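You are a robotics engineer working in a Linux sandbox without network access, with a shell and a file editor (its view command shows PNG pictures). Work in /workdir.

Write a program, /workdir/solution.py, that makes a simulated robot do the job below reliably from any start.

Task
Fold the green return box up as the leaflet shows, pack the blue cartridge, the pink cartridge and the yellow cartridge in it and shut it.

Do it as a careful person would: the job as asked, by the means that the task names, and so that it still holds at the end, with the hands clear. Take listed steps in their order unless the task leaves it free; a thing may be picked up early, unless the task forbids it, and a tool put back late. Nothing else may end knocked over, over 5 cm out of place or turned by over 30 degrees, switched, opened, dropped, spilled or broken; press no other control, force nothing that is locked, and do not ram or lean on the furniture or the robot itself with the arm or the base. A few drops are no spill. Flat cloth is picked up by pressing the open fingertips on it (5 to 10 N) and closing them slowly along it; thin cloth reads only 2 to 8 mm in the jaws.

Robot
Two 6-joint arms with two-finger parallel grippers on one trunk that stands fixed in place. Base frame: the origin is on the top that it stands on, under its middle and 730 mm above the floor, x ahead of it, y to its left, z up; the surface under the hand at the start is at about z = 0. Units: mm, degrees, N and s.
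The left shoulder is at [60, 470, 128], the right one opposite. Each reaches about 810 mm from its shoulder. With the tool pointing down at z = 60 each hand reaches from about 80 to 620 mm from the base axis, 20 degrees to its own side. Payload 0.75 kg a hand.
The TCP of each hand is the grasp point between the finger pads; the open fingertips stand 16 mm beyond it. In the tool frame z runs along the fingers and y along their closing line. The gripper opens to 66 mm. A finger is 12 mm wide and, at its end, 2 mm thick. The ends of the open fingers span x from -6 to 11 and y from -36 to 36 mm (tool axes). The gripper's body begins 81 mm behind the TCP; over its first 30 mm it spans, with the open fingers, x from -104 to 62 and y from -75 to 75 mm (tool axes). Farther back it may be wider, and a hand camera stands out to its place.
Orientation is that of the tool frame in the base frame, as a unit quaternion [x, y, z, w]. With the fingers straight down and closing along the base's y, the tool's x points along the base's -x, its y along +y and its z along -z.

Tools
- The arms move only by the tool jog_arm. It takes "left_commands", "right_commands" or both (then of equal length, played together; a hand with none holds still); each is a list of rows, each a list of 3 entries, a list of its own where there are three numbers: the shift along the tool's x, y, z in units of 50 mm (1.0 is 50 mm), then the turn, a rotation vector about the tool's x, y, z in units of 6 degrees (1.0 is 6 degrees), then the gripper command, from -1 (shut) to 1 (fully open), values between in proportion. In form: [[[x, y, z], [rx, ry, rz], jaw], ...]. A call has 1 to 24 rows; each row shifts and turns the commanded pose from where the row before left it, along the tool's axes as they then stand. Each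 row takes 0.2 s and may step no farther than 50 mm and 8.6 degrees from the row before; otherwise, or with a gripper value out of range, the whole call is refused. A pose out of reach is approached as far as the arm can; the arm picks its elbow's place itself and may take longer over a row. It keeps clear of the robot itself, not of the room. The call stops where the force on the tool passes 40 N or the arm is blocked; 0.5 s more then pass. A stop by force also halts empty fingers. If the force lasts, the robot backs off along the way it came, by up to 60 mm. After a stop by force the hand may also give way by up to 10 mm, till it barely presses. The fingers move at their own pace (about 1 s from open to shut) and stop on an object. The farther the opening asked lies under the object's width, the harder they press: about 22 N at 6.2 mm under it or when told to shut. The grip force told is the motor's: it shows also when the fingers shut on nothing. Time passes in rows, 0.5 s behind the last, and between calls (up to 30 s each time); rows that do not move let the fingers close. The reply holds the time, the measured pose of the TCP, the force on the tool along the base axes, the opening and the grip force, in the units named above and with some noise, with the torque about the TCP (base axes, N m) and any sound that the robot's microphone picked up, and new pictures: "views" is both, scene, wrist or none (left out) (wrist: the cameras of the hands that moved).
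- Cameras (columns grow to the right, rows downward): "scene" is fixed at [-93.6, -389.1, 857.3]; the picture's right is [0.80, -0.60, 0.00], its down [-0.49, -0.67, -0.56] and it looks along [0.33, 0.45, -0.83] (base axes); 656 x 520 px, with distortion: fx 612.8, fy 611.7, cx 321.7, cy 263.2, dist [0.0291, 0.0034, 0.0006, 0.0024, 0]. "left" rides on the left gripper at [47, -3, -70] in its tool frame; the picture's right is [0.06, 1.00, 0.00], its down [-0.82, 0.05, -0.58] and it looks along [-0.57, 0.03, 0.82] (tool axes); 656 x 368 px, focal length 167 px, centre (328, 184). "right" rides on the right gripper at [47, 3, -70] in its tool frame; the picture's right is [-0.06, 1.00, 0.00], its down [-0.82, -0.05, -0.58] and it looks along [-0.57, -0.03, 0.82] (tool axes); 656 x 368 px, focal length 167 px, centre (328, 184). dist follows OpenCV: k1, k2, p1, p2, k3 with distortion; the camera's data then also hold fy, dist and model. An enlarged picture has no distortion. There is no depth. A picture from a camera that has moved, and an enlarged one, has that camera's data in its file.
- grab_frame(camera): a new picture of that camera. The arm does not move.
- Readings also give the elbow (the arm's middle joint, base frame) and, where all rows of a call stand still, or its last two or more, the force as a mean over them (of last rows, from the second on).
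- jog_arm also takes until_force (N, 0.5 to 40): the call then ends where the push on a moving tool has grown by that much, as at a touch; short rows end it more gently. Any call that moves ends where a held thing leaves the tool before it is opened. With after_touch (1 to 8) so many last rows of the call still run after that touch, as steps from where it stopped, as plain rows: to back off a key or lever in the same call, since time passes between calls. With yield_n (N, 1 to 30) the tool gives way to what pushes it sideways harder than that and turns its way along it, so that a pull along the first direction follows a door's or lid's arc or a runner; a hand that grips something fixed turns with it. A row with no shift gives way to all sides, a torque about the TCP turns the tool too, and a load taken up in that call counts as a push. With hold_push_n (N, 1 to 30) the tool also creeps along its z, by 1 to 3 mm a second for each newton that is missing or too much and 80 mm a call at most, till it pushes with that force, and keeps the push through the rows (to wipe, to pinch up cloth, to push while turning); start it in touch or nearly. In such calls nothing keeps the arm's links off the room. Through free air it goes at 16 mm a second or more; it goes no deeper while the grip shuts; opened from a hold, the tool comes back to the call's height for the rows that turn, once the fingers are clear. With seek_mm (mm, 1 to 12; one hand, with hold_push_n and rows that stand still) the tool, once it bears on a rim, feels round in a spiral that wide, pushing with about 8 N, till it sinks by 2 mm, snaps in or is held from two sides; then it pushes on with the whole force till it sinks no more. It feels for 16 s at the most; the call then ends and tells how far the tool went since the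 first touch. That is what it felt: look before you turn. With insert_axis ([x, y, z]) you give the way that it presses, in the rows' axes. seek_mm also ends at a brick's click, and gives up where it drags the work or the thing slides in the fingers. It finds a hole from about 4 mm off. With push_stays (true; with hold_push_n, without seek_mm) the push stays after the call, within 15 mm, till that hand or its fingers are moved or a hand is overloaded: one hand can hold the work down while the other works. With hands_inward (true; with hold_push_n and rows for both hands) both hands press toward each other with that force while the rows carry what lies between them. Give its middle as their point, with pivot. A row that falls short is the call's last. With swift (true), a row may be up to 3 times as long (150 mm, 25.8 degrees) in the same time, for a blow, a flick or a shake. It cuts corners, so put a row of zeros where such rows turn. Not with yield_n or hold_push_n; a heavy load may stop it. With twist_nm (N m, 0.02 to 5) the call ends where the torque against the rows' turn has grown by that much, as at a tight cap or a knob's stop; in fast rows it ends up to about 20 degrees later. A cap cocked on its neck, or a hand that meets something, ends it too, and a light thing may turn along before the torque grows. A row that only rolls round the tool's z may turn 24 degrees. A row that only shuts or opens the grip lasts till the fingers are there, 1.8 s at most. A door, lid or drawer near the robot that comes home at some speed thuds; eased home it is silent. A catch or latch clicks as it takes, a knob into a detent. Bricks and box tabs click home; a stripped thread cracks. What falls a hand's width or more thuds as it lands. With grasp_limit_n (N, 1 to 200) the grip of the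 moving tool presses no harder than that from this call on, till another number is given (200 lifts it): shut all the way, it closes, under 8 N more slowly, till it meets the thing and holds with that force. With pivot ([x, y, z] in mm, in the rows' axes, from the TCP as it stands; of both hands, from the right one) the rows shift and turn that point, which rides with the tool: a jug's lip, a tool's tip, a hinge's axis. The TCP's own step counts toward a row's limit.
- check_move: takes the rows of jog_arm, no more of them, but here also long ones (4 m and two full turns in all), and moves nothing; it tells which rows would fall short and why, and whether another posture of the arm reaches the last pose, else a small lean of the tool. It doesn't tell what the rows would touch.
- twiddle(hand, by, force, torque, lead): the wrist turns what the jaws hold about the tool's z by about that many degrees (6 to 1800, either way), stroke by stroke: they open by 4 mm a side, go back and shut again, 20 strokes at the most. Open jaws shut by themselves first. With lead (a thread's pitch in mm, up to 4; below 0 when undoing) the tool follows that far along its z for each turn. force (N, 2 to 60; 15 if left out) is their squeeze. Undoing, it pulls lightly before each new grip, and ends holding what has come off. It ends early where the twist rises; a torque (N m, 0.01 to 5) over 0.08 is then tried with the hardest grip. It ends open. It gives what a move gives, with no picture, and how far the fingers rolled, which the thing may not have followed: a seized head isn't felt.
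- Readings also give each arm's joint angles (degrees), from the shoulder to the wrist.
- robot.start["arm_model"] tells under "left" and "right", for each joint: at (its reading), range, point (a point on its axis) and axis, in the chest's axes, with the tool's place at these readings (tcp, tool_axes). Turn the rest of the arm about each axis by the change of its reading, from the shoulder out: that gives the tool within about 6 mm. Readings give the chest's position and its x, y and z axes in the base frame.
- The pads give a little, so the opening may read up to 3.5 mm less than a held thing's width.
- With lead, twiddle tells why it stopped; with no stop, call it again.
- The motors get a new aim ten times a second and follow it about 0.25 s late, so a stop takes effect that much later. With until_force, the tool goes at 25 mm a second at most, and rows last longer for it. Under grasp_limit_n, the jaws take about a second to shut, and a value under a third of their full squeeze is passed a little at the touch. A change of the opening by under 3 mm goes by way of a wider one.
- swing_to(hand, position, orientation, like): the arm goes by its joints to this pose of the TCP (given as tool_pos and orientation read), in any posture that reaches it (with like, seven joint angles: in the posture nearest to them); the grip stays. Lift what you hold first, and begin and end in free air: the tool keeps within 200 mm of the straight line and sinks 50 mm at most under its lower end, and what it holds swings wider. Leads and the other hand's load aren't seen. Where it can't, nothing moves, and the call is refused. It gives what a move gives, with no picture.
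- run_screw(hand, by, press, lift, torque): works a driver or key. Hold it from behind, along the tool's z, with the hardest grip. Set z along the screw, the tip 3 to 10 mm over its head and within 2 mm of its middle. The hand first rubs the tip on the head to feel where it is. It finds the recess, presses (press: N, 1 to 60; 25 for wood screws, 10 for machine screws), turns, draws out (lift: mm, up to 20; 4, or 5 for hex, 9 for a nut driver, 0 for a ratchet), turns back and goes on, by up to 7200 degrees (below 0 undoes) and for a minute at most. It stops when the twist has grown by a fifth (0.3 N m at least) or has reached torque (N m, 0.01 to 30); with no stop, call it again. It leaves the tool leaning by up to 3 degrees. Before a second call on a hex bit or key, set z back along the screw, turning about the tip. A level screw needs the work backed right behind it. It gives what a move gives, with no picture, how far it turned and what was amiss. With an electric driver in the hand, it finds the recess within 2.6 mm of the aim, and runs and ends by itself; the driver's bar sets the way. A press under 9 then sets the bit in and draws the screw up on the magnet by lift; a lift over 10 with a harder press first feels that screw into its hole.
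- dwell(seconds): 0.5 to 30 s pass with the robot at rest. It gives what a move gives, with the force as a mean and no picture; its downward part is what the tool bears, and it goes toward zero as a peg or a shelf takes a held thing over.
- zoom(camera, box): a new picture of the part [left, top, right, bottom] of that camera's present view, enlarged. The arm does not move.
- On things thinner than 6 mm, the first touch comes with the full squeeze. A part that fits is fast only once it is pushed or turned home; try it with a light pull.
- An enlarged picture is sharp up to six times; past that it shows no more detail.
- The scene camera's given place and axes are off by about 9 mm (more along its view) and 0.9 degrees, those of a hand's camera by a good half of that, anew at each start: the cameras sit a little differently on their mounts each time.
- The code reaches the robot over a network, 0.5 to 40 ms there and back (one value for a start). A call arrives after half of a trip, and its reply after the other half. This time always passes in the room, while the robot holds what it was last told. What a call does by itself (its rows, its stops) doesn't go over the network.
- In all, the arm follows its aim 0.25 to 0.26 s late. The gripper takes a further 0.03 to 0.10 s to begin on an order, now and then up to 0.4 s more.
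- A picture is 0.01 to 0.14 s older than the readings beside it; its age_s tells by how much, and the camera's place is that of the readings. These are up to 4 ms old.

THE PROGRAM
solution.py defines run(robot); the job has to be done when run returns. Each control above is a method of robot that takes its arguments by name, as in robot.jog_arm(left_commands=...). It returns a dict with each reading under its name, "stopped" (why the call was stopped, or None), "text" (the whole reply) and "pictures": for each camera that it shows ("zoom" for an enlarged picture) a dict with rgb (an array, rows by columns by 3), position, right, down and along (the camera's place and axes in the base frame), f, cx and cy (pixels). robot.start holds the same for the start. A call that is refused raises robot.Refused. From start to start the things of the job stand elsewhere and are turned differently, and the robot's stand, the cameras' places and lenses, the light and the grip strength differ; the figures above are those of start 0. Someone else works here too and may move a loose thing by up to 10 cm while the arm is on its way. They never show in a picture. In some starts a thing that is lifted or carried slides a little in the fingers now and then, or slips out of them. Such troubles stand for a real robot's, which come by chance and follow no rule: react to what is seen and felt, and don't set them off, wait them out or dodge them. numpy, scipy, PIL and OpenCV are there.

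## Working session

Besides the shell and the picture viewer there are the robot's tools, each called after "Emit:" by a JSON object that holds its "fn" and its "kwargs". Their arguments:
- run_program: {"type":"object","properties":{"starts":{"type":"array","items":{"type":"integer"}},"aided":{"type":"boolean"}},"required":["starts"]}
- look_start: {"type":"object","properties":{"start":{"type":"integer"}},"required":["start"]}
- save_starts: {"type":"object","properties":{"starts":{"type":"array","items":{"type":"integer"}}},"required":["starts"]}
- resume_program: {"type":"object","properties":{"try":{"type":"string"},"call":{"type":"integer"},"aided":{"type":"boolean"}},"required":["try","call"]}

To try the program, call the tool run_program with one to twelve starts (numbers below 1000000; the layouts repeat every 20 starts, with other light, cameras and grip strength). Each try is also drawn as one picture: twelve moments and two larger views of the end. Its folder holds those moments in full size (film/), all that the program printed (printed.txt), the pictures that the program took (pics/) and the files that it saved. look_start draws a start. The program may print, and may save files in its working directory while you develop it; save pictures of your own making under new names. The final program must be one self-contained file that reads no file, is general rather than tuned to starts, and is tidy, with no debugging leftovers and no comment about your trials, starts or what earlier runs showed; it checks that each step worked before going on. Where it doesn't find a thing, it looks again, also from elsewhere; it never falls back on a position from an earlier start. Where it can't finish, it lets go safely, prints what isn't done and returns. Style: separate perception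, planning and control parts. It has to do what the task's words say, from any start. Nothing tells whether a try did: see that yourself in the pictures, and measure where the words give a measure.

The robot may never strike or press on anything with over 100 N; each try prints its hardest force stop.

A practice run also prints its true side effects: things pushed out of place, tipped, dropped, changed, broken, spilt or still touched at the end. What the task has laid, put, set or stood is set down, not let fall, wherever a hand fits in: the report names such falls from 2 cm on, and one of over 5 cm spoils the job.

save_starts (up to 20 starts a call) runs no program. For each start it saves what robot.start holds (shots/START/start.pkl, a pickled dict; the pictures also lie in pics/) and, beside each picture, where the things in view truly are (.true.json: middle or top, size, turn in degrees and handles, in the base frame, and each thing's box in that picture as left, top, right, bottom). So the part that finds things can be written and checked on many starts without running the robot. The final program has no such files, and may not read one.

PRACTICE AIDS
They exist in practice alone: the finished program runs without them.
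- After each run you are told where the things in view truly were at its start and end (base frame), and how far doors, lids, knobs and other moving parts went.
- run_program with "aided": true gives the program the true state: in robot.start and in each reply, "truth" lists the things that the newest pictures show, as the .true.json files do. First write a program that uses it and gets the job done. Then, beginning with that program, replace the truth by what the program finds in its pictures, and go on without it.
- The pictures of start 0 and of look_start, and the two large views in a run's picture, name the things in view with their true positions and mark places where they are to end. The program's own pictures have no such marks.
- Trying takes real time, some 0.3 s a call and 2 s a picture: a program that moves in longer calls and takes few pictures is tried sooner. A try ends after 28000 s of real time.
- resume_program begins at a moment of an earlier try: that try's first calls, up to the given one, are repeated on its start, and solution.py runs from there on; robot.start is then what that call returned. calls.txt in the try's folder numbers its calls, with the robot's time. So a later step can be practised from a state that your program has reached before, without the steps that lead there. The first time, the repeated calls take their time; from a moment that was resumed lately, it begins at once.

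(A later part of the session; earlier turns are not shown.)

Emit:
{"fn": "run_program", "kwargs": {"starts": [2,3,8,13,15,16,17,18,19,20,26,30], "aided": true}}

```text
start 2: the program ran to its end; ended at 1373 s after 902 calls; force stops 0; side effects: none; picture: runs/072_start2/film.png
truly, at the start (base frame, mm): green return box middle [208.0, 85.0, 2.0], turned 50.0 degrees; blue cartridge middle [220.0, -245.0, 8.0], turned 104.0 degrees; green return box inside top [206.0, 86.0, 3.0], turned 50.0 degrees; pink cartridge middle [341.0, -148.0, 8.0], turned 17.0 degrees; yellow cartridge middle [535.0, -198.0, 8.0], turned -174.0 degrees; green return box right front ear middle [346.0, 114.0, 2.0], turned to -0.0 degrees (shut 90.0, open 0.0); green return box front wall middle [277.0, 27.0, 2.0], turned to -0.0 degrees (shut 90.0, open 0.0); green return box wall top middle [302.0, 6.0, 2.0], turned to -0.0 degrees (shut 90.0, open 0.0); green return box right side middle [279.0, 170.0, 2.0], turned to -0.0 degrees (shut 90.0, open 0.0); green return box inner wall middle [326.0, -14.0, 2.0], turned to -0.0 degrees (shut 90.0, open 0.0); leaflet middle [602.0, 117.0, 133.0], turned -89.0 degrees; green return box right back ear middle [211.0, 226.0, 2.0], turned to 0.0 degrees (shut 90.0, open 0.0); green return box left front ear middle [204.0, -56.0, 2.0], turned to -0.0 degrees (shut 90.0, open 0.0); green return box back wall middle [138.0, 144.0, 2.0], turned to -0.0 degrees (shut 90.0, open 0.0); green return box left side middle [137.0, 0.0, 2.0], turned to -0.0 degrees (shut 90.0, open 0.0); green return box left back ear middle [69.0, 57.0, 2.0], turned to 0.0 degrees (shut 90.0, open 0.0)
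truly, at the end (base frame, mm): green return box middle [210.0, 130.0, 2.0], turned -3.0 degrees; blue cartridge middle [220.0, -245.0, 8.0], turned 104.0 degrees; green return box inside top [210.0, 132.0, 3.0], turned -3.0 degrees; pink cartridge middle [422.0, -143.0, 8.0], turned 2.0 degrees; yellow cartridge middle [535.0, -198.0, 8.0], turned -174.0 degrees; green return box lid flap middle [222.0, 387.0, 2.0], turned to 0.4 degrees (shut 90.0, open 0.0); green return box right lid wing middle [316.0, 304.0, 2.0], turned to 0.4 degrees (shut 90.0, open 0.0); green return box lid middle [218.0, 306.0, 2.0], turned to 0.0 degrees (shut 90.0, open 0.0); guide post middle [269.0, 591.0, 43.0], turned 90.0 degrees; guide post middle [221.0, 591.0, 43.0], turned 90.0 degrees; green return box left lid wing middle [120.0, 313.0, 2.0], turned to 0.4 degrees (shut 90.0, open 0.0); guide post middle [269.0, 639.0, 43.0], turned 90.0 degrees; guide post middle [221.0, 639.0, 43.0], turned 90.0 degrees; green return box right back ear middle [264.0, 182.0, 30.0], turned to 96.1 degrees (shut 90.0, open 0.0); green return box back wall middle [214.0, 221.0, 2.0], turned to -0.1 degrees (shut 90.0, open 0.0); wing nut middle [335.0, 615.0, 12.0], turned -90.0 degrees
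truly, parts that move: green return box right front ear turns from 90 (shut) to 0 (open) degrees: -0 at the start, -77.8 to 146.9 on the way, 87.5 at the end; green return box front wall turns from 90 (shut) to 0 (open) degrees: -0 at the start, -0.5 to 90.4 on the way, 40.1 at the end; green return box wall top turns from 90 (shut) to 0 (open) degrees: -0 at the start, -0.6 to 98.5 on the way, 18.9 at the end; green return box right side turns from 90 (shut) to 0 (open) degrees: -0 at the start, -0 to 160.9 on the way, 91 at the end; green return box inner wall turns from 90 (shut) to 0 (open) degrees: -0 at the start, -0 to 125.1 on the way, 58 at the end; green return box right back ear turns from 90 (shut) to 0 (open) degrees: 0 at the start, -77.8 to 162 on the way, 96.1 at the end; green return box left front ear turns from 90 (shut) to 0 (open) degrees: -0 at the start, -39.1 to 146.5 on the way, 86.3 at the end; green return box back wall turns from 90 (shut) to 0 (open) degrees: -0 at the start, -1.5 to 1.1 on the way, -0.1 at the end
Stopped lock the front wall the box does not show as expected

start 3: the program ran to its end; ended at 1216 s after 844 calls; force stops 0; side effects: none; picture: runs/072_start3/film.png
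truly, at the start (base frame, mm): green return box middle [143.0, 134.0, 2.0], turned -21.0 degrees; blue cartridge middle [234.0, -64.0, 8.0], turned -19.0 degrees; green return box inside top [144.0, 135.0, 3.0], turned -21.0 degrees; pink cartridge middle [347.0, 15.0, 8.0], turned 167.0 degrees; yellow cartridge middle [217.0, -208.0, 8.0], turned 133.0 degrees; leaflet middle [514.0, 120.0, 133.0], turned -90.0 degrees; green return box right back ear middle [278.0, 177.0, 2.0], turned to 0.0 degrees (shut 90.0, open 0.0); green return box right lid wing middle [298.0, 267.0, 2.0], turned to 0.0 degrees (shut 90.0, open 0.0); green return box right side middle [247.0, 95.0, 2.0], turned to -0.0 degrees (shut 90.0, open 0.0); green return box back wall middle [175.0, 219.0, 2.0], turned to -0.0 degrees (shut 90.0, open 0.0); green return box lid middle [206.0, 299.0, 2.0], turned to -0.0 degrees (shut 90.0, open 0.0); green return box right front ear middle [216.0, 13.0, 2.0], turned to -0.0 degrees (shut 90.0, open 0.0); green return box lid flap middle [234.0, 374.0, 2.0], turned to -0.0 degrees (shut 90.0, open 0.0); green return box front wall middle [111.0, 49.0, 2.0], turned to -0.0 degrees (shut 90.0, open 0.0); green return box left lid wing middle [115.0, 336.0, 2.0], turned to 0.0 degrees (shut 90.0, open 0.0); green return box wall top middle [100.0, 19.0, 2.0], turned to -0.0 degrees (shut 90.0, open 0.0)
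truly, at the end (base frame, mm): green return box middle [237.0, 75.0, 2.0], turned -5.0 degrees; blue cartridge middle [416.0, -173.0, 8.0], turned 0.0 degrees; green return box inside top [237.0, 77.0, 3.0], turned -5.0 degrees; pink cartridge middle [416.0, -238.0, 8.0], turned -180.0 degrees; yellow cartridge middle [420.0, -314.0, 8.0], turned 0.0 degrees; green return box lid flap middle [260.0, 331.0, 2.0], turned to 0.1 degrees (shut 90.0, open 0.0); guide post middle [169.0, 591.0, 43.0], turned 90.0 degrees; green return box lid middle [253.0, 251.0, 2.0], turned to -0.0 degrees (shut 90.0, open 0.0); guide post middle [121.0, 591.0, 43.0], turned 90.0 degrees; green return box left lid wing middle [156.0, 262.0, 2.0], turned to 0.3 degrees (shut 90.0, open 0.0); wing nut middle [235.0, 615.0, 12.0], turned -90.0 degrees; wing nut middle [290.0, 615.0, 12.0], turned -90.0 degrees; green return box right lid wing middle [350.0, 245.0, 2.0], turned to 0.3 degrees (shut 90.0, open 0.0); guide post middle [169.0, 639.0, 43.0], turned 90.0 degrees; bale marker middle [350.0, 615.0, 9.0], turned -90.0 degrees; guide post middle [121.0, 639.0, 43.0], turned 90.0 degrees
truly, parts that move: green return box right back ear turns from 90 (shut) to 0 (open) degrees: 0 at the start, -58.1 to 159.3 on the way, 91.4 at the end; green return box right lid wing turns from 90 (shut) to 0 (open) degrees: 0 at the start, 0 to 0.3 on the way, 0.3 at the end; green return box right side turns from 90 (shut) to 0 (open) degrees: -0 at the start, -0 to 154.9 on the way, 90.3 at the end; green return box back wall turns from 90 (shut) to 0 (open) degrees: -0 at the start, -0.8 to 1.1 on the way, -0 at the end; green return box lid turns from 90 (shut) to 0 (open) degrees: -0 at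 the start, -0.2 to 0.2 on the way, -0 at the end; green return box right front ear turns from 90 (shut) to 0 (open) degrees: -0 at the start, -58.2 to 146.8 on the way, 87.6 at the end; green return box lid flap turns from 90 (shut) to 0 (open) degrees: -0 at the start, -0 to 0.1 on the way, 0.1 at the end; green return box front wall turns from 90 (shut) to 0 (open) degrees: -0 at the start, -0.3 to 90.5 on the way, 51.7 at the end
Stopped lock the front wall the tabs have not clicked home

start 8: the program ran to its end; ended at 1563 s after 974 calls; force stops 0; side effects: none; picture: runs/072_start8/film.png
truly, at the start (base frame, mm): green return box middle [297.0, 162.0, 2.0], turned -6.0 degrees; blue cartridge middle [301.0, -99.0, 8.0], turned -115.0 degrees; green return box inside top [297.0, 164.0, 3.0], turned -6.0 degrees; pink cartridge middle [100.0, -127.0, 8.0], turned 77.0 degrees; yellow cartridge middle [481.0, -157.0, 8.0], turned -130.0 degrees; green return box back wall middle [306.0, 253.0, 2.0], turned to -0.0 degrees (shut 90.0, open 0.0); green return box right back ear middle [416.0, 238.0, 2.0], turned to 0.0 degrees (shut 90.0, open 0.0); green return box inner wall middle [281.0, 8.0, 2.0], turned to -0.0 degrees (shut 90.0, open 0.0); green return box right side middle [407.0, 151.0, 2.0], turned to -0.0 degrees (shut 90.0, open 0.0); leaflet middle [572.0, 243.0, 133.0], turned -77.0 degrees; green return box wall top middle [284.0, 40.0, 2.0], turned to -0.0 degrees (shut 90.0, open 0.0); green return box lid middle [315.0, 338.0, 2.0], turned to -0.0 degrees (shut 90.0, open 0.0); green return box right lid wing middle [413.0, 330.0, 2.0], turned to 0.0 degrees (shut 90.0, open 0.0); green return box right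 front ear middle [398.0, 64.0, 2.0], turned to -0.0 degrees (shut 90.0, open 0.0); green return box front wall middle [287.0, 72.0, 2.0], turned to -0.0 degrees (shut 90.0, open 0.0); green return box left back ear middle [196.0, 261.0, 2.0], turned to 0.0 degrees (shut 90.0, open 0.0)
truly, at the end (base frame, mm): green return box middle [205.0, -63.0, 2.0], turned -3.0 degrees; green return box inside top [205.0, -62.0, 3.0], turned -3.0 degrees; guide post middle [269.0, 641.0, 43.0], turned 90.0 degrees; guide post middle [221.0, 641.0, 43.0], turned 90.0 degrees; guide post middle [269.0, 689.0, 43.0], turned 90.0 degrees; guide post middle [221.0, 689.0, 43.0], turned 90.0 degrees; wing nut middle [335.0, 665.0, 12.0], turned -90.0 degrees; wing nut middle [390.0, 665.0, 12.0], turned -90.0 degrees; leaflet middle [572.0, 243.0, 133.0], turned -77.0 degrees; bale marker middle [450.0, 665.0, 9.0], turned -90.0 degrees
truly, parts that move: green return box back wall turns from 90 (shut) to 0 (open) degrees: -0 at the start, -0.7 to 90.5 on the way, 88 at the end; green return box right back ear turns from 90 (shut) to 0 (open) degrees: 0 at the start, -68.9 to 160.9 on the way, 90.5 at the end; green return box inner wall turns from 90 (shut) to 0 (open) degrees: -0 at the start, -0 to 109.2 on the way, 85.4 at the end; green return box right side turns from 90 (shut) to 0 (open) degrees: -0 at the start, -0 to 158.2 on the way, 89.9 at the end; green return box wall top turns from 90 (shut) to 0 (open) degrees: -0 at the start, -0.5 to 97.1 on the way, 93.9 at the end; green return box lid turns from 90 (shut) to 0 (open) degrees: -0 at the start, -0.3 to 95.2 on the way, 94.4 at the end; green return box right lid wing turns from 90 (shut) to 0 (open) degrees: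 0 at the start, 0 to 161.1 on the way, 95.8 at the end; green return box right front ear turns from 90 (shut) to 0 (open) degrees: -0 at the start, -68.9 to 146.5 on the way, 89.6 at the end
done

start 13: the program ran to its end; ended at 1450 s after 948 calls; force stops 0; side effects: none; picture: runs/072_start13/film.png
truly, at the start (base frame, mm): green return box middle [295.0, 174.0, 2.0], turned -7.0 degrees; blue cartridge middle [189.0, -112.0, 8.0], turned 153.0 degrees; green return box inside top [295.0, 176.0, 3.0], turned -7.0 degrees; pink cartridge middle [448.0, -62.0, 8.0], turned 85.0 degrees; yellow cartridge middle [424.0, -152.0, 8.0], turned 16.0 degrees; green return box right side middle [404.0, 160.0, 2.0], turned to -0.0 degrees (shut 90.0, open 0.0); green return box right front ear middle [393.0, 73.0, 2.0], turned to -0.0 degrees (shut 90.0, open 0.0); green return box right back ear middle [415.0, 247.0, 2.0], turned to 0.0 degrees (shut 90.0, open 0.0); green return box front wall middle [283.0, 84.0, 2.0], turned to -0.0 degrees (shut 90.0, open 0.0); green return box back wall middle [306.0, 264.0, 2.0], turned to -0.0 degrees (shut 90.0, open 0.0); green return box wall top middle [279.0, 52.0, 2.0], turned to -0.0 degrees (shut 90.0, open 0.0); green return box inner wall middle [275.0, 20.0, 2.0], turned to -0.0 degrees (shut 90.0, open 0.0); green return box right lid wing middle [414.0, 340.0, 2.0], turned to 0.0 degrees (shut 90.0, open 0.0); green return box lid middle [316.0, 349.0, 2.0], turned to -0.0 degrees (shut 90.0, open 0.0); leaflet middle [598.0, 319.0, 133.0], turned -88.0 degrees; green return box left side middle [185.0, 187.0, 2.0], turned to -0.0 degrees (shut 90.0, open 0.0)
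truly, at the end (base frame, mm): green return box middle [209.0, -65.0, 2.0], turned -6.0 degrees; green return box inside top [209.0, -64.0, 3.0], turned -6.0 degrees; guide post middle [269.0, 691.0, 43.0], turned 90.0 degrees; green return box wall top middle [203.0, -123.0, 59.0], turned to 92.3 degrees (shut 90.0, open 0.0); guide post middle [221.0, 691.0, 43.0], turned 90.0 degrees; green return box front wall middle [203.0, -127.0, 31.0], turned to 89.5 degrees (shut 90.0, open 0.0); green return box inner wall middle [204.0, -120.0, 31.0], turned to 87.0 degrees (shut 90.0, open 0.0); green return box lid flap middle [204.0, -115.0, 30.0], turned to 85.0 degrees (shut 90.0, open 0.0); leaflet middle [598.0, 319.0, 133.0], turned -88.0 degrees; green return box left front ear middle [151.0, -118.0, 31.0], turned to 89.6 degrees (shut 90.0, open 0.0); guide post middle [269.0, 739.0, 43.0], turned 90.0 degrees; guide post middle [221.0, 739.0, 43.0], turned 90.0 degrees; wing nut middle [335.0, 715.0, 12.0], turned -90.0 degrees; green return box right side middle [290.0, -73.0, 31.0], turned to 89.8 degrees (shut 90.0, open 0.0); green return box right lid wing middle [285.0, -68.0, 36.0], turned to 93.7 degrees (shut 90.0, open 0.0); green return box lid middle [210.0, -58.0, 57.0], turned to 94.8 degrees (shut 90.0, open 0.0)
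truly, parts that move: green return box right side turns from 90 (shut) to 0 (open) degrees: -0 at the start, -0 to 151.5 on the way, 89.8 at the end; green return box right front ear turns from 90 (shut) to 0 (open) degrees: -0 at the start, -45.9 to 148.6 on the way, 89.6 at the end; green return box right back ear turns from 90 (shut) to 0 (open) degrees: 0 at the start, -45.9 to 161.3 on the way, 90.2 at the end; green return box front wall turns from 90 (shut) to 0 (open) degrees: -0 at the start, -0.2 to 90.5 on the way, 89.5 at the end; green return box back wall turns from 90 (shut) to 0 (open) degrees: -0 at the start, -0.8 to 90.5 on the way, 88 at the end; green return box wall top turns from 90 (shut) to 0 (open) degrees: -0 at the start, -0.9 to 97.1 on the way, 92.3 at the end; green return box inner wall turns from 90 (shut) to 0 (open) degrees: -0 at the start, -0 to 103.2 on the way, 87 at the end; green return box right lid wing turns from 90 (shut) to 0 (open) degrees: 0 at the start, 0 to 159 on the way, 93.7 at the end
done

start 15: the program ran to its end; ended at 1853 s after 1152 calls; force stops 0; side effects: none; picture: runs/072_start15/film.png
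truly, at the start (base frame, mm): green return box middle [88.0, 271.0, 2.0], turned 0.0 degrees; blue cartridge middle [124.0, -195.0, 8.0], turned -71.0 degrees; green return box inside top [88.0, 272.0, 3.0], turned 0.0 degrees; pink cartridge middle [228.0, -219.0, 8.0], turned -2.0 degrees; yellow cartridge middle [152.0, -39.0, 8.0], turned 16.0 degrees; leaflet middle [423.0, 99.0, 133.0], turned -98.0 degrees; green return box right side middle [199.0, 270.0, 2.0], turned to -0.0 degrees (shut 90.0, open 0.0); green return box right front ear middle [198.0, 183.0, 2.0], turned to -0.0 degrees (shut 90.0, open 0.0); green return box right back ear middle [199.0, 358.0, 2.0], turned to 0.0 degrees (shut 90.0, open 0.0); green return box right lid wing middle [186.0, 450.0, 2.0], turned to 0.0 degrees (shut 90.0, open 0.0); green return box front wall middle [88.0, 180.0, 2.0], turned to -0.0 degrees (shut 90.0, open 0.0); green return box wall top middle [87.0, 147.0, 2.0], turned to -0.0 degrees (shut 90.0, open 0.0); green return box back wall middle [88.0, 361.0, 2.0], turned to -0.0 degrees (shut 90.0, open 0.0); green return box inner wall middle [87.0, 115.0, 2.0], turned to -0.0 degrees (shut 90.0, open 0.0); green return box lid middle [88.0, 447.0, 2.0], turned to -0.0 degrees (shut 90.0, open 0.0)
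truly, at the end (base frame, mm): green return box middle [214.0, -63.0, 2.0], turned 0.0 degrees; green return box inside top [214.0, -61.0, 3.0], turned 0.0 degrees; guide post middle [119.0, 641.0, 43.0], turned 90.0 degrees; bale marker middle [300.0, 665.0, 9.0], turned -90.0 degrees; wing nut middle [240.0, 665.0, 12.0], turned -90.0 degrees; green return box wall top middle [214.0, -121.0, 59.0], turned to 93.7 degrees (shut 90.0, open 0.0); green return box front wall middle [214.0, -125.0, 31.0], turned to 89.5 degrees (shut 90.0, open 0.0); guide post middle [71.0, 641.0, 43.0], turned 90.0 degrees; green return box inner wall middle [214.0, -118.0, 30.0], turned to 85.5 degrees (shut 90.0, open 0.0); green return box lid flap middle [214.0, -113.0, 32.0], turned to 86.4 degrees (shut 90.0, open 0.0); guide post middle [119.0, 689.0, 43.0], turned 90.0 degrees; green return box left front ear middle [162.0, -121.0, 30.0], turned to 89.6 degrees (shut 90.0, open 0.0); leaflet middle [423.0, 99.0, 133.0], turned -98.0 degrees; guide post middle [71.0, 689.0, 43.0], turned 90.0 degrees; green return box lid middle [214.0, -56.0, 58.0], turned to 93.5 degrees (shut 90.0, open 0.0); green return box right side middle [295.0, -63.0, 31.0], turned to 89.9 degrees (shut 90.0, open 0.0)
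truly, parts that move: green return box right side turns from 90 (shut) to 0 (open) degrees: -0 at the start, -0 to 153 on the way, 89.9 at the end; green return box right front ear turns from 90 (shut) to 0 (open) degrees: -0 at the start, -51.9 to 151.3 on the way, 90 at the end; green return box right back ear turns from 90 (shut) to 0 (open) degrees: 0 at the start, -51.9 to 160.1 on the way, 93.8 at the end; green return box right lid wing turns from 90 (shut) to 0 (open) degrees: 0 at the start, 0 to 159.6 on the way, 92.9 at the end; green return box front wall turns from 90 (shut) to 0 (open) degrees: -0 at the start, -0.2 to 90.5 on the way, 89.5 at the end; green return box wall top turns from 90 (shut) to 0 (open) degrees: -0 at the start, -0.8 to 96.9 on the way, 93.7 at the end; green return box back wall turns from 90 (shut) to 0 (open) degrees: -0 at the start, -0.6 to 90.6 on the way, 88.2 at the end; green return box inner wall turns from 90 (shut) to 0 (open) degrees: -0 at the start, -0 to 109.4 on the way, 85.5 at the end
done

start 16: the program ran to its end; ended at 1779 s after 1077 calls; force stops 0; side effects: none; picture: runs/072_start16/film.png
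truly, at the start (base frame, mm): green return box middle [142.0, 131.0, 2.0], turned -10.0 degrees; blue cartridge middle [61.0, -136.0, 8.0], turned -29.0 degrees; green return box inside top [142.0, 133.0, 3.0], turned -10.0 degrees; pink cartridge middle [370.0, 148.0, 8.0], turned 23.0 degrees; yellow cartridge middle [383.0, -41.0, 8.0], turned 111.0 degrees; green return box right front ear middle [236.0, 26.0, 2.0], turned to -0.0 degrees (shut 90.0, open 0.0); green return box right back ear middle [266.0, 198.0, 2.0], turned to 0.0 degrees (shut 90.0, open 0.0); green return box right lid wing middle [270.0, 291.0, 2.0], turned to 0.0 degrees (shut 90.0, open 0.0); green return box right side middle [251.0, 112.0, 2.0], turned to -0.0 degrees (shut 90.0, open 0.0); green return box inner wall middle [115.0, -21.0, 2.0], turned to -0.0 degrees (shut 90.0, open 0.0); green return box wall top middle [121.0, 10.0, 2.0], turned to -0.0 degrees (shut 90.0, open 0.0); green return box back wall middle [158.0, 221.0, 2.0], turned to -0.0 degrees (shut 90.0, open 0.0); green return box front wall middle [126.0, 42.0, 2.0], turned to -0.0 degrees (shut 90.0, open 0.0); leaflet middle [555.0, 201.0, 133.0], turned -91.0 degrees; green return box lid middle [173.0, 305.0, 2.0], turned to -0.0 degrees (shut 90.0, open 0.0); green return box lid flap middle [187.0, 384.0, 2.0], turned to -0.0 degrees (shut 90.0, open 0.0)
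truly, at the end (base frame, mm): green return box middle [236.0, -79.0, 2.0], turned -3.0 degrees; blue cartridge middle [61.0, -136.0, 8.0], turned -29.0 degrees; green return box inside top [236.0, -77.0, 3.0], turned -3.0 degrees; pink cartridge middle [390.0, 350.0, 8.0], turned -89.0 degrees; yellow cartridge middle [427.0, -108.0, 8.0], turned 0.0 degrees; guide post middle [219.0, 641.0, 43.0], turned 90.0 degrees; guide post middle [171.0, 641.0, 43.0], turned 90.0 degrees; green return box wall top middle [233.0, -137.0, 59.0], turned to 94.8 degrees (shut 90.0, open 0.0); wing nut middle [285.0, 665.0, 12.0], turned -90.0 degrees; guide post middle [219.0, 689.0, 43.0], turned 90.0 degrees; green return box front wall middle [232.0, -141.0, 31.0], turned to 89.5 degrees (shut 90.0, open 0.0); green return box lid flap middle [244.0, 74.0, 145.0], turned to 60.4 degrees (shut 90.0, open 0.0); green return box inner wall middle [233.0, -133.0, 30.0], turned to 84.4 degrees (shut 90.0, open 0.0); guide post middle [171.0, 689.0, 43.0], turned 90.0 degrees; green return box left front ear middle [181.0, -134.0, 31.0], turned to 89.6 degrees (shut 90.0, open 0.0); leaflet middle [555.0, 201.0, 133.0], turned -91.0 degrees
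truly, parts that move: green return box right front ear turns from 90 (shut) to 0 (open) degrees: -0 at the start, -42.4 to 143.6 on the way, 89.6 at the end; green return box right back ear turns from 90 (shut) to 0 (open) degrees: 0 at the start, -42.3 to 161.7 on the way, 95.1 at the end; green return box right lid wing turns from 90 (shut) to 0 (open) degrees: 0 at the start, 0 to 159.4 on the way, 94.1 at the end; green return box right side turns from 90 (shut) to 0 (open) degrees: -0 at the start, -0 to 150.6 on the way, 89.8 at the end; green return box inner wall turns from 90 (shut) to 0 (open) degrees: -0 at the start, -0 to 109.3 on the way, 84.4 at the end; green return box wall top turns from 90 (shut) to 0 (open) degrees: -0 at the start, -0.9 to 98.1 on the way, 94.8 at the end; green return box back wall turns from 90 (shut) to 0 (open) degrees: -0 at the start, -0.5 to 23.7 on the way, 22.6 at the end; green return box front wall turns from 90 (shut) to 0 (open) degrees: -0 at the start, -0.4 to 90.5 on the way, 89.5 at the end
Stopped raise the back wall the left arm cannot reach there

start 17: the program ran to its end; ended at 1363 s after 835 calls; force stops 0; side effects: none; picture: runs/072_start17/film.png
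truly, at the start (base frame, mm): green return box middle [210.0, 177.0, 2.0], turned -2.0 degrees; blue cartridge middle [233.0, -133.0, 8.0], turned -77.0 degrees; green return box inside top [210.0, 178.0, 3.0], turned -2.0 degrees; pink cartridge middle [146.0, -84.0, 8.0], turned 35.0 degrees; yellow cartridge middle [438.0, -67.0, 8.0], turned -160.0 degrees; green return box right front ear middle [317.0, 85.0, 2.0], turned to -0.0 degrees (shut 90.0, open 0.0); green return box right side middle [320.0, 172.0, 2.0], turned to -0.0 degrees (shut 90.0, open 0.0); green return box front wall middle [206.0, 86.0, 2.0], turned to -0.0 degrees (shut 90.0, open 0.0); green return box right back ear middle [323.0, 260.0, 2.0], turned to 0.0 degrees (shut 90.0, open 0.0); green return box wall top middle [205.0, 53.0, 2.0], turned to -0.0 degrees (shut 90.0, open 0.0); green return box inner wall middle [204.0, 22.0, 2.0], turned to -0.0 degrees (shut 90.0, open 0.0); green return box back wall middle [213.0, 267.0, 2.0], turned to -0.0 degrees (shut 90.0, open 0.0); green return box right lid wing middle [314.0, 352.0, 2.0], turned to 0.0 degrees (shut 90.0, open 0.0); green return box left front ear middle [96.0, 93.0, 2.0], turned to -0.0 degrees (shut 90.0, open 0.0); green return box left side middle [99.0, 181.0, 2.0], turned to -0.0 degrees (shut 90.0, open 0.0); leaflet middle [608.0, 239.0, 133.0], turned -91.0 degrees
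truly, at the end (base frame, mm): green return box middle [207.0, -72.0, 2.0], turned -1.0 degrees; green return box inside top [207.0, -70.0, 3.0], turned -1.0 degrees; green return box wall top middle [206.0, -131.0, 59.0], turned to 94.0 degrees (shut 90.0, open 0.0); guide post middle [269.0, 691.0, 43.0], turned 90.0 degrees; guide post middle [221.0, 691.0, 43.0], turned 90.0 degrees; green return box front wall middle [206.0, -134.0, 31.0], turned to 89.5 degrees (shut 90.0, open 0.0); green return box inner wall middle [206.0, -127.0, 30.0], turned to 85.3 degrees (shut 90.0, open 0.0); green return box lid flap middle [206.0, -122.0, 29.0], turned to 85.0 degrees (shut 90.0, open 0.0); green return box left front ear middle [154.0, -129.0, 31.0], turned to 89.6 degrees (shut 90.0, open 0.0); guide post middle [269.0, 739.0, 43.0], turned 90.0 degrees; guide post middle [221.0, 739.0, 43.0], turned 90.0 degrees; wing nut middle [335.0, 715.0, 12.0], turned -90.0 degrees; green return box lid middle [208.0, -65.0, 57.0], turned to 94.8 degrees (shut 90.0, open 0.0); green return box right side middle [289.0, -74.0, 31.0], turned to 89.9 degrees (shut 90.0, open 0.0); green return box right lid wing middle [283.0, -69.0, 36.0], turned to 94.7 degrees (shut 90.0, open 0.0); leaflet middle [608.0, 239.0, 133.0], turned -91.0 degrees
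truly, parts that move: green return box right front ear turns from 90 (shut) to 0 (open) degrees: -0 at the start, -40.3 to 146.2 on the way, 89.6 at the end; green return box right side turns from 90 (shut) to 0 (open) degrees: -0 at the start, -0 to 150 on the way, 89.9 at the end; green return box front wall turns from 90 (shut) to 0 (open) degrees: -0 at the start, -0.1 to 90.5 on the way, 89.5 at the end; green return box right back ear turns from 90 (shut) to 0 (open) degrees: 0 at the start, -40.2 to 161.7 on the way, 91 at the end; green return box wall top turns from 90 (shut) to 0 (open) degrees: -0 at the start, -0.5 to 96.9 on the way, 94 at the end; green return box inner wall turns from 90 (shut) to 0 (open) degrees: -0 at the start, -0 to 108.7 on the way, 85.3 at the end; green return box back wall turns from 90 (shut) to 0 (open) degrees: -0 at the start, -0.6 to 90.5 on the way, 88.1 at the end; green return box right lid wing turns from 90 (shut) to 0 (open) degrees: 0 at the start, 0 to 160.3 on the way, 94.7 at the end
done

start 18: the program ran to its end; ended at 1490 s after 966 calls; force stops 0; side effects: none; picture: runs/072_start18/film.png
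truly, at the start (base frame, mm): green return box middle [161.0, 222.0, 2.0], turned -8.0 degrees; blue cartridge middle [376.0, -16.0, 8.0], turned 96.0 degrees; green return box inside top [161.0, 224.0, 3.0], turned -8.0 degrees; pink cartridge middle [284.0, -186.0, 8.0], turned 72.0 degrees; yellow cartridge middle [247.0, -68.0, 8.0], turned 158.0 degrees; leaflet middle [545.0, 180.0, 133.0], turned -88.0 degrees; green return box right back ear middle [283.0, 294.0, 2.0], turned to 0.0 degrees (shut 90.0, open 0.0); green return box right lid wing middle [282.0, 387.0, 2.0], turned to 0.0 degrees (shut 90.0, open 0.0); green return box right side middle [271.0, 207.0, 2.0], turned to -0.0 degrees (shut 90.0, open 0.0); green return box right front ear middle [259.0, 121.0, 2.0], turned to -0.0 degrees (shut 90.0, open 0.0); green return box back wall middle [173.0, 312.0, 2.0], turned to -0.0 degrees (shut 90.0, open 0.0); green return box lid middle [185.0, 397.0, 2.0], turned to -0.0 degrees (shut 90.0, open 0.0); green return box inner wall middle [140.0, 69.0, 2.0], turned to -0.0 degrees (shut 90.0, open 0.0); green return box wall top middle [144.0, 100.0, 2.0], turned to -0.0 degrees (shut 90.0, open 0.0); green return box lid flap middle [196.0, 477.0, 2.0], turned to -0.0 degrees (shut 90.0, open 0.0); green return box front wall middle [149.0, 133.0, 2.0], turned to -0.0 degrees (shut 90.0, open 0.0)
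truly, at the end (base frame, mm): green return box middle [209.0, -67.0, 2.0], turned -7.0 degrees; blue cartridge middle [162.0, -54.0, 11.0], turned 82.0 degrees; green return box inside top [209.0, -65.0, 3.0], turned -7.0 degrees; guide post middle [219.0, 641.0, 43.0], turned 90.0 degrees; guide post middle [171.0, 641.0, 43.0], turned 90.0 degrees; green return box wall top middle [201.0, -125.0, 59.0], turned to 94.1 degrees (shut 90.0, open 0.0); guide post middle [219.0, 689.0, 43.0], turned 90.0 degrees; wing nut middle [285.0, 665.0, 12.0], turned -90.0 degrees; green return box front wall middle [201.0, -128.0, 31.0], turned to 89.5 degrees (shut 90.0, open 0.0); wing nut middle [340.0, 665.0, 12.0], turned -90.0 degrees; guide post middle [171.0, 689.0, 43.0], turned 90.0 degrees; green return box inner wall middle [202.0, -121.0, 30.0], turned to 85.2 degrees (shut 90.0, open 0.0); green return box lid flap middle [202.0, -117.0, 32.0], turned to 86.1 degrees (shut 90.0, open 0.0); bale marker middle [400.0, 665.0, 9.0], turned -90.0 degrees; green return box left front ear middle [150.0, -119.0, 31.0], turned to 89.6 degrees (shut 90.0, open 0.0); leaflet middle [545.0, 180.0, 133.0], turned -88.0 degrees
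truly, parts that move: green return box right back ear turns from 90 (shut) to 0 (open) degrees: 0 at the start, -66.6 to 161.6 on the way, 90.8 at the end; green return box right lid wing turns from 90 (shut) to 0 (open) degrees: 0 at the start, 0 to 157.3 on the way, 93.3 at the end; green return box right side turns from 90 (shut) to 0 (open) degrees: -0 at the start, -0 to 157.5 on the way, 89.9 at the end; green return box right front ear turns from 90 (shut) to 0 (open) degrees: -0 at the start, -66.7 to 152 on the way, 89.6 at the end; green return box back wall turns from 90 (shut) to 0 (open) degrees: -0 at the start, -0.8 to 90.5 on the way, 88 at the end; green return box lid turns from 90 (shut) to 0 (open) degrees: -0 at the start, -0.4 to 95.3 on the way, 93.7 at the end; green return box inner wall turns from 90 (shut) to 0 (open) degrees: -0 at the start, -0.1 to 109.7 on the way, 85.2 at the end; green return box wall top turns from 90 (shut) to 0 (open) degrees: -0 at the start, -0.7 to 96.9 on the way, 94.1 at the end
done

start 19: the program ran to its end; ended at 1463 s after 929 calls; force stops 0; side effects: none; picture: runs/072_start19/film.png
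truly, at the start (base frame, mm): green return box middle [270.0, 44.0, 2.0], turned 20.0 degrees; blue cartridge middle [238.0, -247.0, 8.0], turned -177.0 degrees; green return box inside top [270.0, 45.0, 3.0], turned 20.0 degrees; pink cartridge middle [115.0, -129.0, 8.0], turned -128.0 degrees; yellow cartridge middle [443.0, -140.0, 8.0], turned 19.0 degrees; green return box right front ear middle [404.0, -1.0, 2.0], turned to -0.0 degrees (shut 90.0, open 0.0); green return box right side middle [375.0, 81.0, 2.0], turned to -0.0 degrees (shut 90.0, open 0.0); green return box front wall middle [301.0, -42.0, 2.0], turned to -0.0 degrees (shut 90.0, open 0.0); green return box wall top middle [312.0, -72.0, 2.0], turned to -0.0 degrees (shut 90.0, open 0.0); green return box inner wall middle [323.0, -102.0, 2.0], turned to -0.0 degrees (shut 90.0, open 0.0); green return box right back ear middle [345.0, 164.0, 2.0], turned to 0.0 degrees (shut 90.0, open 0.0); leaflet middle [553.0, 123.0, 133.0], turned -91.0 degrees; green return box back wall middle [240.0, 129.0, 2.0], turned to -0.0 degrees (shut 90.0, open 0.0); green return box left front ear middle [196.0, -76.0, 2.0], turned to -0.0 degrees (shut 90.0, open 0.0); green return box left side middle [166.0, 6.0, 2.0], turned to -0.0 degrees (shut 90.0, open 0.0); green return box left back ear middle [137.0, 89.0, 2.0], turned to 0.0 degrees (shut 90.0, open 0.0)
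truly, at the end (base frame, mm): green return box middle [227.0, -60.0, 2.0], turned 1.0 degrees; green return box inside top [227.0, -59.0, 3.0], turned 1.0 degrees; guide post middle [219.0, 591.0, 43.0], turned 90.0 degrees; guide post middle [171.0, 591.0, 43.0], turned 90.0 degrees; guide post middle [219.0, 639.0, 43.0], turned 90.0 degrees; wing nut middle [285.0, 615.0, 12.0], turned -90.0 degrees; guide post middle [171.0, 639.0, 43.0], turned 90.0 degrees; wing nut middle [340.0, 615.0, 12.0], turned -90.0 degrees; bale marker middle [400.0, 615.0, 9.0], turned -90.0 degrees; green return box wall top middle [228.0, -119.0, 59.0], turned to 93.9 degrees (shut 90.0, open 0.0); green return box front wall middle [228.0, -122.0, 31.0], turned to 89.5 degrees (shut 90.0, open 0.0); green return box inner wall middle [228.0, -115.0, 30.0], turned to 85.4 degrees (shut 90.0, open 0.0); green return box lid flap middle [228.0, -111.0, 31.0], turned to 85.7 degrees (shut 90.0, open 0.0); green return box left front ear middle [176.0, -120.0, 31.0], turned to 89.6 degrees (shut 90.0, open 0.0); green return box lid middle [227.0, -53.0, 57.0], turned to 94.1 degrees (shut 90.0, open 0.0); green return box right side middle [308.0, -59.0, 31.0], turned to 89.9 degrees (shut 90.0, open 0.0)
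truly, parts that move: green return box right front ear turns from 90 (shut) to 0 (open) degrees: -0 at the start, -66.8 to 146.9 on the way, 89.6 at the end; green return box right side turns from 90 (shut) to 0 (open) degrees: -0 at the start, -0 to 157.6 on the way, 89.9 at the end; green return box front wall turns from 90 (shut) to 0 (open) degrees: -0 at the start, -0.2 to 90.5 on the way, 89.5 at the end; green return box wall top turns from 90 (shut) to 0 (open) degrees: -0 at the start, -0.2 to 96.7 on the way, 93.9 at the end; green return box inner wall turns from 90 (shut) to 0 (open) degrees: -0 at the start, -0 to 109.5 on the way, 85.4 at the end; green return box right back ear turns from 90 (shut) to 0 (open) degrees: 0 at the start, -66.8 to 160.9 on the way, 90 at the end; green return box back wall turns from 90 (shut) to 0 (open) degrees: -0 at the start, -0.6 to 90.5 on the way, 88 at the end; green return box left front ear turns from 90 (shut) to 0 (open) degrees: -0 at the start, -39.4 to 147.3 on the way, 89.6 at the end
done

start 20: the program ran to its end; ended at 1079 s after 712 calls; force stops 0; side effects: none; picture: runs/072_start20/film.png
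truly, at the start (base frame, mm): green return box middle [179.0, 153.0, 2.0], turned 6.0 degrees; blue cartridge middle [410.0, -207.0, 8.0], turned 98.0 degrees; green return box inside top [178.0, 155.0, 3.0], turned 6.0 degrees; pink cartridge middle [358.0, -98.0, 8.0], turned -127.0 degrees; yellow cartridge middle [194.0, -164.0, 8.0], turned 111.0 degrees; green return box right front ear middle [298.0, 78.0, 2.0], turned to -0.0 degrees (shut 90.0, open 0.0); green return box right side middle [289.0, 165.0, 2.0], turned to -0.0 degrees (shut 90.0, open 0.0); leaflet middle [550.0, 201.0, 133.0], turned -88.0 degrees; green return box right back ear middle [280.0, 252.0, 2.0], turned to 0.0 degrees (shut 90.0, open 0.0); green return box front wall middle [188.0, 63.0, 2.0], turned to -0.0 degrees (shut 90.0, open 0.0); green return box wall top middle [191.0, 31.0, 2.0], turned to -0.0 degrees (shut 90.0, open 0.0); green return box inner wall middle [195.0, -1.0, 2.0], turned to -0.0 degrees (shut 90.0, open 0.0); green return box back wall middle [169.0, 244.0, 2.0], turned to -0.0 degrees (shut 90.0, open 0.0); green return box right lid wing middle [257.0, 342.0, 2.0], turned to 0.0 degrees (shut 90.0, open 0.0); green return box left front ear middle [78.0, 55.0, 2.0], turned to -0.0 degrees (shut 90.0, open 0.0); green return box left side middle [69.0, 142.0, 2.0], turned to -0.0 degrees (shut 90.0, open 0.0)
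truly, at the end (base frame, mm): green return box middle [244.0, 51.0, 2.0], turned -6.0 degrees; blue cartridge middle [410.0, -207.0, 8.0], turned 98.0 degrees; green return box inside top [244.0, 52.0, 3.0], turned -6.0 degrees; pink cartridge middle [413.0, -101.0, 8.0], turned -89.0 degrees; yellow cartridge middle [417.0, -311.0, 8.0], turned 1.0 degrees; green return box lid flap middle [269.0, 306.0, 2.0], turned to 0.0 degrees (shut 90.0, open 0.0); green return box lid middle [261.0, 226.0, 2.0], turned to -0.0 degrees (shut 90.0, open 0.0); guide post middle [219.0, 641.0, 43.0], turned 90.0 degrees; green return box left lid wing middle [164.0, 238.0, 2.0], turned to 0.3 degrees (shut 90.0, open 0.0); guide post middle [171.0, 641.0, 43.0], turned 90.0 degrees; green return box right lid wing middle [359.0, 219.0, 2.0], turned to 0.2 degrees (shut 90.0, open 0.0); guide post middle [219.0, 689.0, 43.0], turned 90.0 degrees; wing nut middle [285.0, 665.0, 12.0], turned -90.0 degrees; guide post middle [171.0, 689.0, 43.0], turned 90.0 degrees; wing nut middle [340.0, 665.0, 12.0], turned -90.0 degrees; green return box back wall middle [253.0, 141.0, 2.0], turned to 0.0 degrees (shut 90.0, open 0.0)
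truly, parts that move: green return box right front ear turns from 90 (shut) to 0 (open) degrees: -0 at the start, -64 to 149 on the way, 88.8 at the end; green return box right side turns from 90 (shut) to 0 (open) degrees: -0 at the start, -0 to 156.7 on the way, 90.3 at the end; green return box right back ear turns from 90 (shut) to 0 (open) degrees: 0 at the start, -64 to 160.2 on the way, 91.1 at the end; green return box front wall turns from 90 (shut) to 0 (open) degrees: -0 at the start, -0.5 to 90.4 on the way, 52.1 at the end; green return box wall top turns from 90 (shut) to 0 (open) degrees: -0 at the start, -0.6 to 96.9 on the way, 54 at the end; green return box inner wall turns from 90 (shut) to 0 (open) degrees: -0 at the start, -0 to 109.6 on the way, 64.3 at the end; green return box back wall turns from 90 (shut) to 0 (open) degrees: -0 at the start, -0.7 to 0.9 on the way, 0 at the end; green return box right lid wing turns from 90 (shut) to 0 (open) degrees: 0 at the start, 0 to 0.2 on the way, 0.2 at the end
Stopped lock the front wall the tabs have not clicked home

start 26: the program ran to its end; ended at 1809 s after 1113 calls; force stops 0; side effects: none; picture: runs/072_start26/film.png
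truly, at the start (base frame, mm): green return box middle [251.0, 197.0, 2.0], turned -153.0 degrees; blue cartridge middle [179.0, -54.0, 8.0], turned 145.0 degrees; green return box inside top [252.0, 195.0, 3.0], turned -153.0 degrees; pink cartridge middle [449.0, -160.0, 8.0], turned 108.0 degrees; yellow cartridge middle [306.0, -234.0, 8.0], turned 64.0 degrees; green return box back wall middle [293.0, 116.0, 2.0], turned to -0.0 degrees (shut 90.0, open 0.0); green return box left back ear middle [389.0, 170.0, 2.0], turned to 0.0 degrees (shut 90.0, open 0.0); green return box left side middle [349.0, 248.0, 2.0], turned to -0.0 degrees (shut 90.0, open 0.0); green return box lid middle [332.0, 40.0, 2.0], turned to -0.0 degrees (shut 90.0, open 0.0); green return box lid flap middle [369.0, -32.0, 2.0], turned to -0.0 degrees (shut 90.0, open 0.0); green return box left lid wing middle [420.0, 83.0, 2.0], turned to 0.0 degrees (shut 90.0, open 0.0); green return box front wall middle [209.0, 277.0, 2.0], turned to -0.0 degrees (shut 90.0, open 0.0); green return box left front ear middle [309.0, 325.0, 2.0], turned to -0.0 degrees (shut 90.0, open 0.0); green return box right back ear middle [193.0, 68.0, 2.0], turned to 0.0 degrees (shut 90.0, open 0.0); green return box right side middle [153.0, 146.0, 2.0], turned to -0.0 degrees (shut 90.0, open 0.0); green return box right lid wing middle [246.0, -7.0, 2.0], turned to 0.0 degrees (shut 90.0, open 0.0)
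truly, at the end (base frame, mm): green return box middle [219.0, 87.0, 2.0], turned -177.0 degrees
truly, parts that move: green return box back wall turns from 90 (shut) to 0 (open) degrees: -0 at the start, -1.4 to 90.5 on the way, 88.1 at the end; green return box left back ear turns from 90 (shut) to 0 (open) degrees: 0 at the start, -52 to 160.8 on the way, 90.7 at the end; green return box left side turns from 90 (shut) to 0 (open) degrees: -0 at the start, -0 to 153.2 on the way, 89.9 at the end; green return box lid turns from 90 (shut) to 0 (open) degrees: -0 at the start, -0.6 to 95.2 on the way, 95 at the end; green return box lid flap turns from 90 (shut) to 0 (open) degrees: -0 at the start, -0 to 121.3 on the way, 84.8 at the end; green return box left lid wing turns from 90 (shut) to 0 (open) degrees: 0 at the start, 0 to 160.5 on the way, 92.3 at the end; green return box front wall turns from 90 (shut) to 0 (open) degrees: -0 at the start, -0.2 to 90.5 on the way, 89.5 at the end; green return box left front ear turns from 90 (shut) to 0 (open) degrees: -0 at the start, -52 to 146.6 on the way, 89.6 at the end
Stopped shut the lid the lid has not stayed shut

start 30: the program ran to its end; ended at 2061 s after 1429 calls; force stops 0; side effects: none; picture: runs/072_start30/film.png
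truly, at the start (base frame, mm): green return box middle [146.0, 195.0, 2.0], turned 22.0 degrees; blue cartridge middle [137.0, -206.0, 8.0], turned 113.0 degrees; green return box inside top [145.0, 196.0, 3.0], turned 22.0 degrees; pink cartridge middle [268.0, -20.0, 8.0], turned 158.0 degrees; yellow cartridge middle [174.0, -74.0, 8.0], turned 20.0 degrees; leaflet middle [448.0, 250.0, 133.0], turned -92.0 degrees; green return box right side middle [249.0, 236.0, 2.0], turned to -0.0 degrees (shut 90.0, open 0.0); green return box right front ear middle [281.0, 155.0, 2.0], turned to -0.0 degrees (shut 90.0, open 0.0); green return box right back ear middle [215.0, 317.0, 2.0], turned to 0.0 degrees (shut 90.0, open 0.0); green return box inner wall middle [205.0, 51.0, 2.0], turned to -0.0 degrees (shut 90.0, open 0.0); green return box wall top middle [192.0, 81.0, 2.0], turned to -0.0 degrees (shut 90.0, open 0.0); green return box front wall middle [180.0, 111.0, 2.0], turned to -0.0 degrees (shut 90.0, open 0.0); green return box right lid wing middle [169.0, 397.0, 2.0], turned to 0.0 degrees (shut 90.0, open 0.0); green return box back wall middle [112.0, 279.0, 2.0], turned to -0.0 degrees (shut 90.0, open 0.0); green return box lid middle [80.0, 358.0, 2.0], turned to -0.0 degrees (shut 90.0, open 0.0); green return box left front ear middle [77.0, 72.0, 2.0], turned to -0.0 degrees (shut 90.0, open 0.0)
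truly, at the end (base frame, mm): green return box middle [205.0, -65.0, 2.0], turned -1.0 degrees; blue cartridge middle [160.0, -57.0, 11.0], turned 89.0 degrees; green return box inside top [205.0, -63.0, 3.0], turned -1.0 degrees; leaflet middle [448.0, 250.0, 133.0], turned -92.0 degrees; guide post middle [119.0, 641.0, 43.0], turned 90.0 degrees; wing nut middle [240.0, 665.0, 12.0], turned -90.0 degrees; bale marker middle [300.0, 665.0, 9.0], turned -90.0 degrees; green return box wall top middle [205.0, -123.0, 59.0], turned to 93.9 degrees (shut 90.0, open 0.0); wing nut middle [185.0, 665.0, 12.0], turned -90.0 degrees; green return box front wall middle [205.0, -126.0, 31.0], turned to 89.5 degrees (shut 90.0, open 0.0); green return box inner wall middle [205.0, -119.0, 30.0], turned to 85.4 degrees (shut 90.0, open 0.0); guide post middle [119.0, 689.0, 43.0], turned 90.0 degrees; green return box lid flap middle [205.0, -115.0, 30.0], turned to 85.5 degrees (shut 90.0, open 0.0); green return box left front ear middle [152.0, -122.0, 31.0], turned to 89.6 degrees (shut 90.0, open 0.0); green return box lid middle [205.0, -58.0, 57.0], turned to 94.4 degrees (shut 90.0, open 0.0); green return box right side middle [287.0, -65.0, 31.0], turned to 89.8 degrees (shut 90.0, open 0.0)
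truly, parts that move: green return box right side turns from 90 (shut) to 0 (open) degrees: -0 at the start, -0 to 153.5 on the way, 89.8 at the end; green return box right front ear turns from 90 (shut) to 0 (open) degrees: -0 at the start, -53.8 to 147.5 on the way, 89.6 at the end; green return box right back ear turns from 90 (shut) to 0 (open) degrees: 0 at the start, -53.8 to 161.1 on the way, 90.6 at the end; green return box inner wall turns from 90 (shut) to 0 (open) degrees: -0 at the start, -0 to 109.1 on the way, 85.4 at the end; green return box wall top turns from 90 (shut) to 0 (open) degrees: -0 at the start, -0.3 to 96.8 on the way, 93.9 at the end; green return box front wall turns from 90 (shut) to 0 (open) degrees: -0 at the start, -0.2 to 90.5 on the way, 89.5 at the end; green return box right lid wing turns from 90 (shut) to 0 (open) degrees: 0 at the start, 0 to 160.4 on the way, 94.6 at the end; green return box back wall turns from 90 (shut) to 0 (open) degrees: -0 at the start, -0.8 to 90.5 on the way, 88 at the end
done
```

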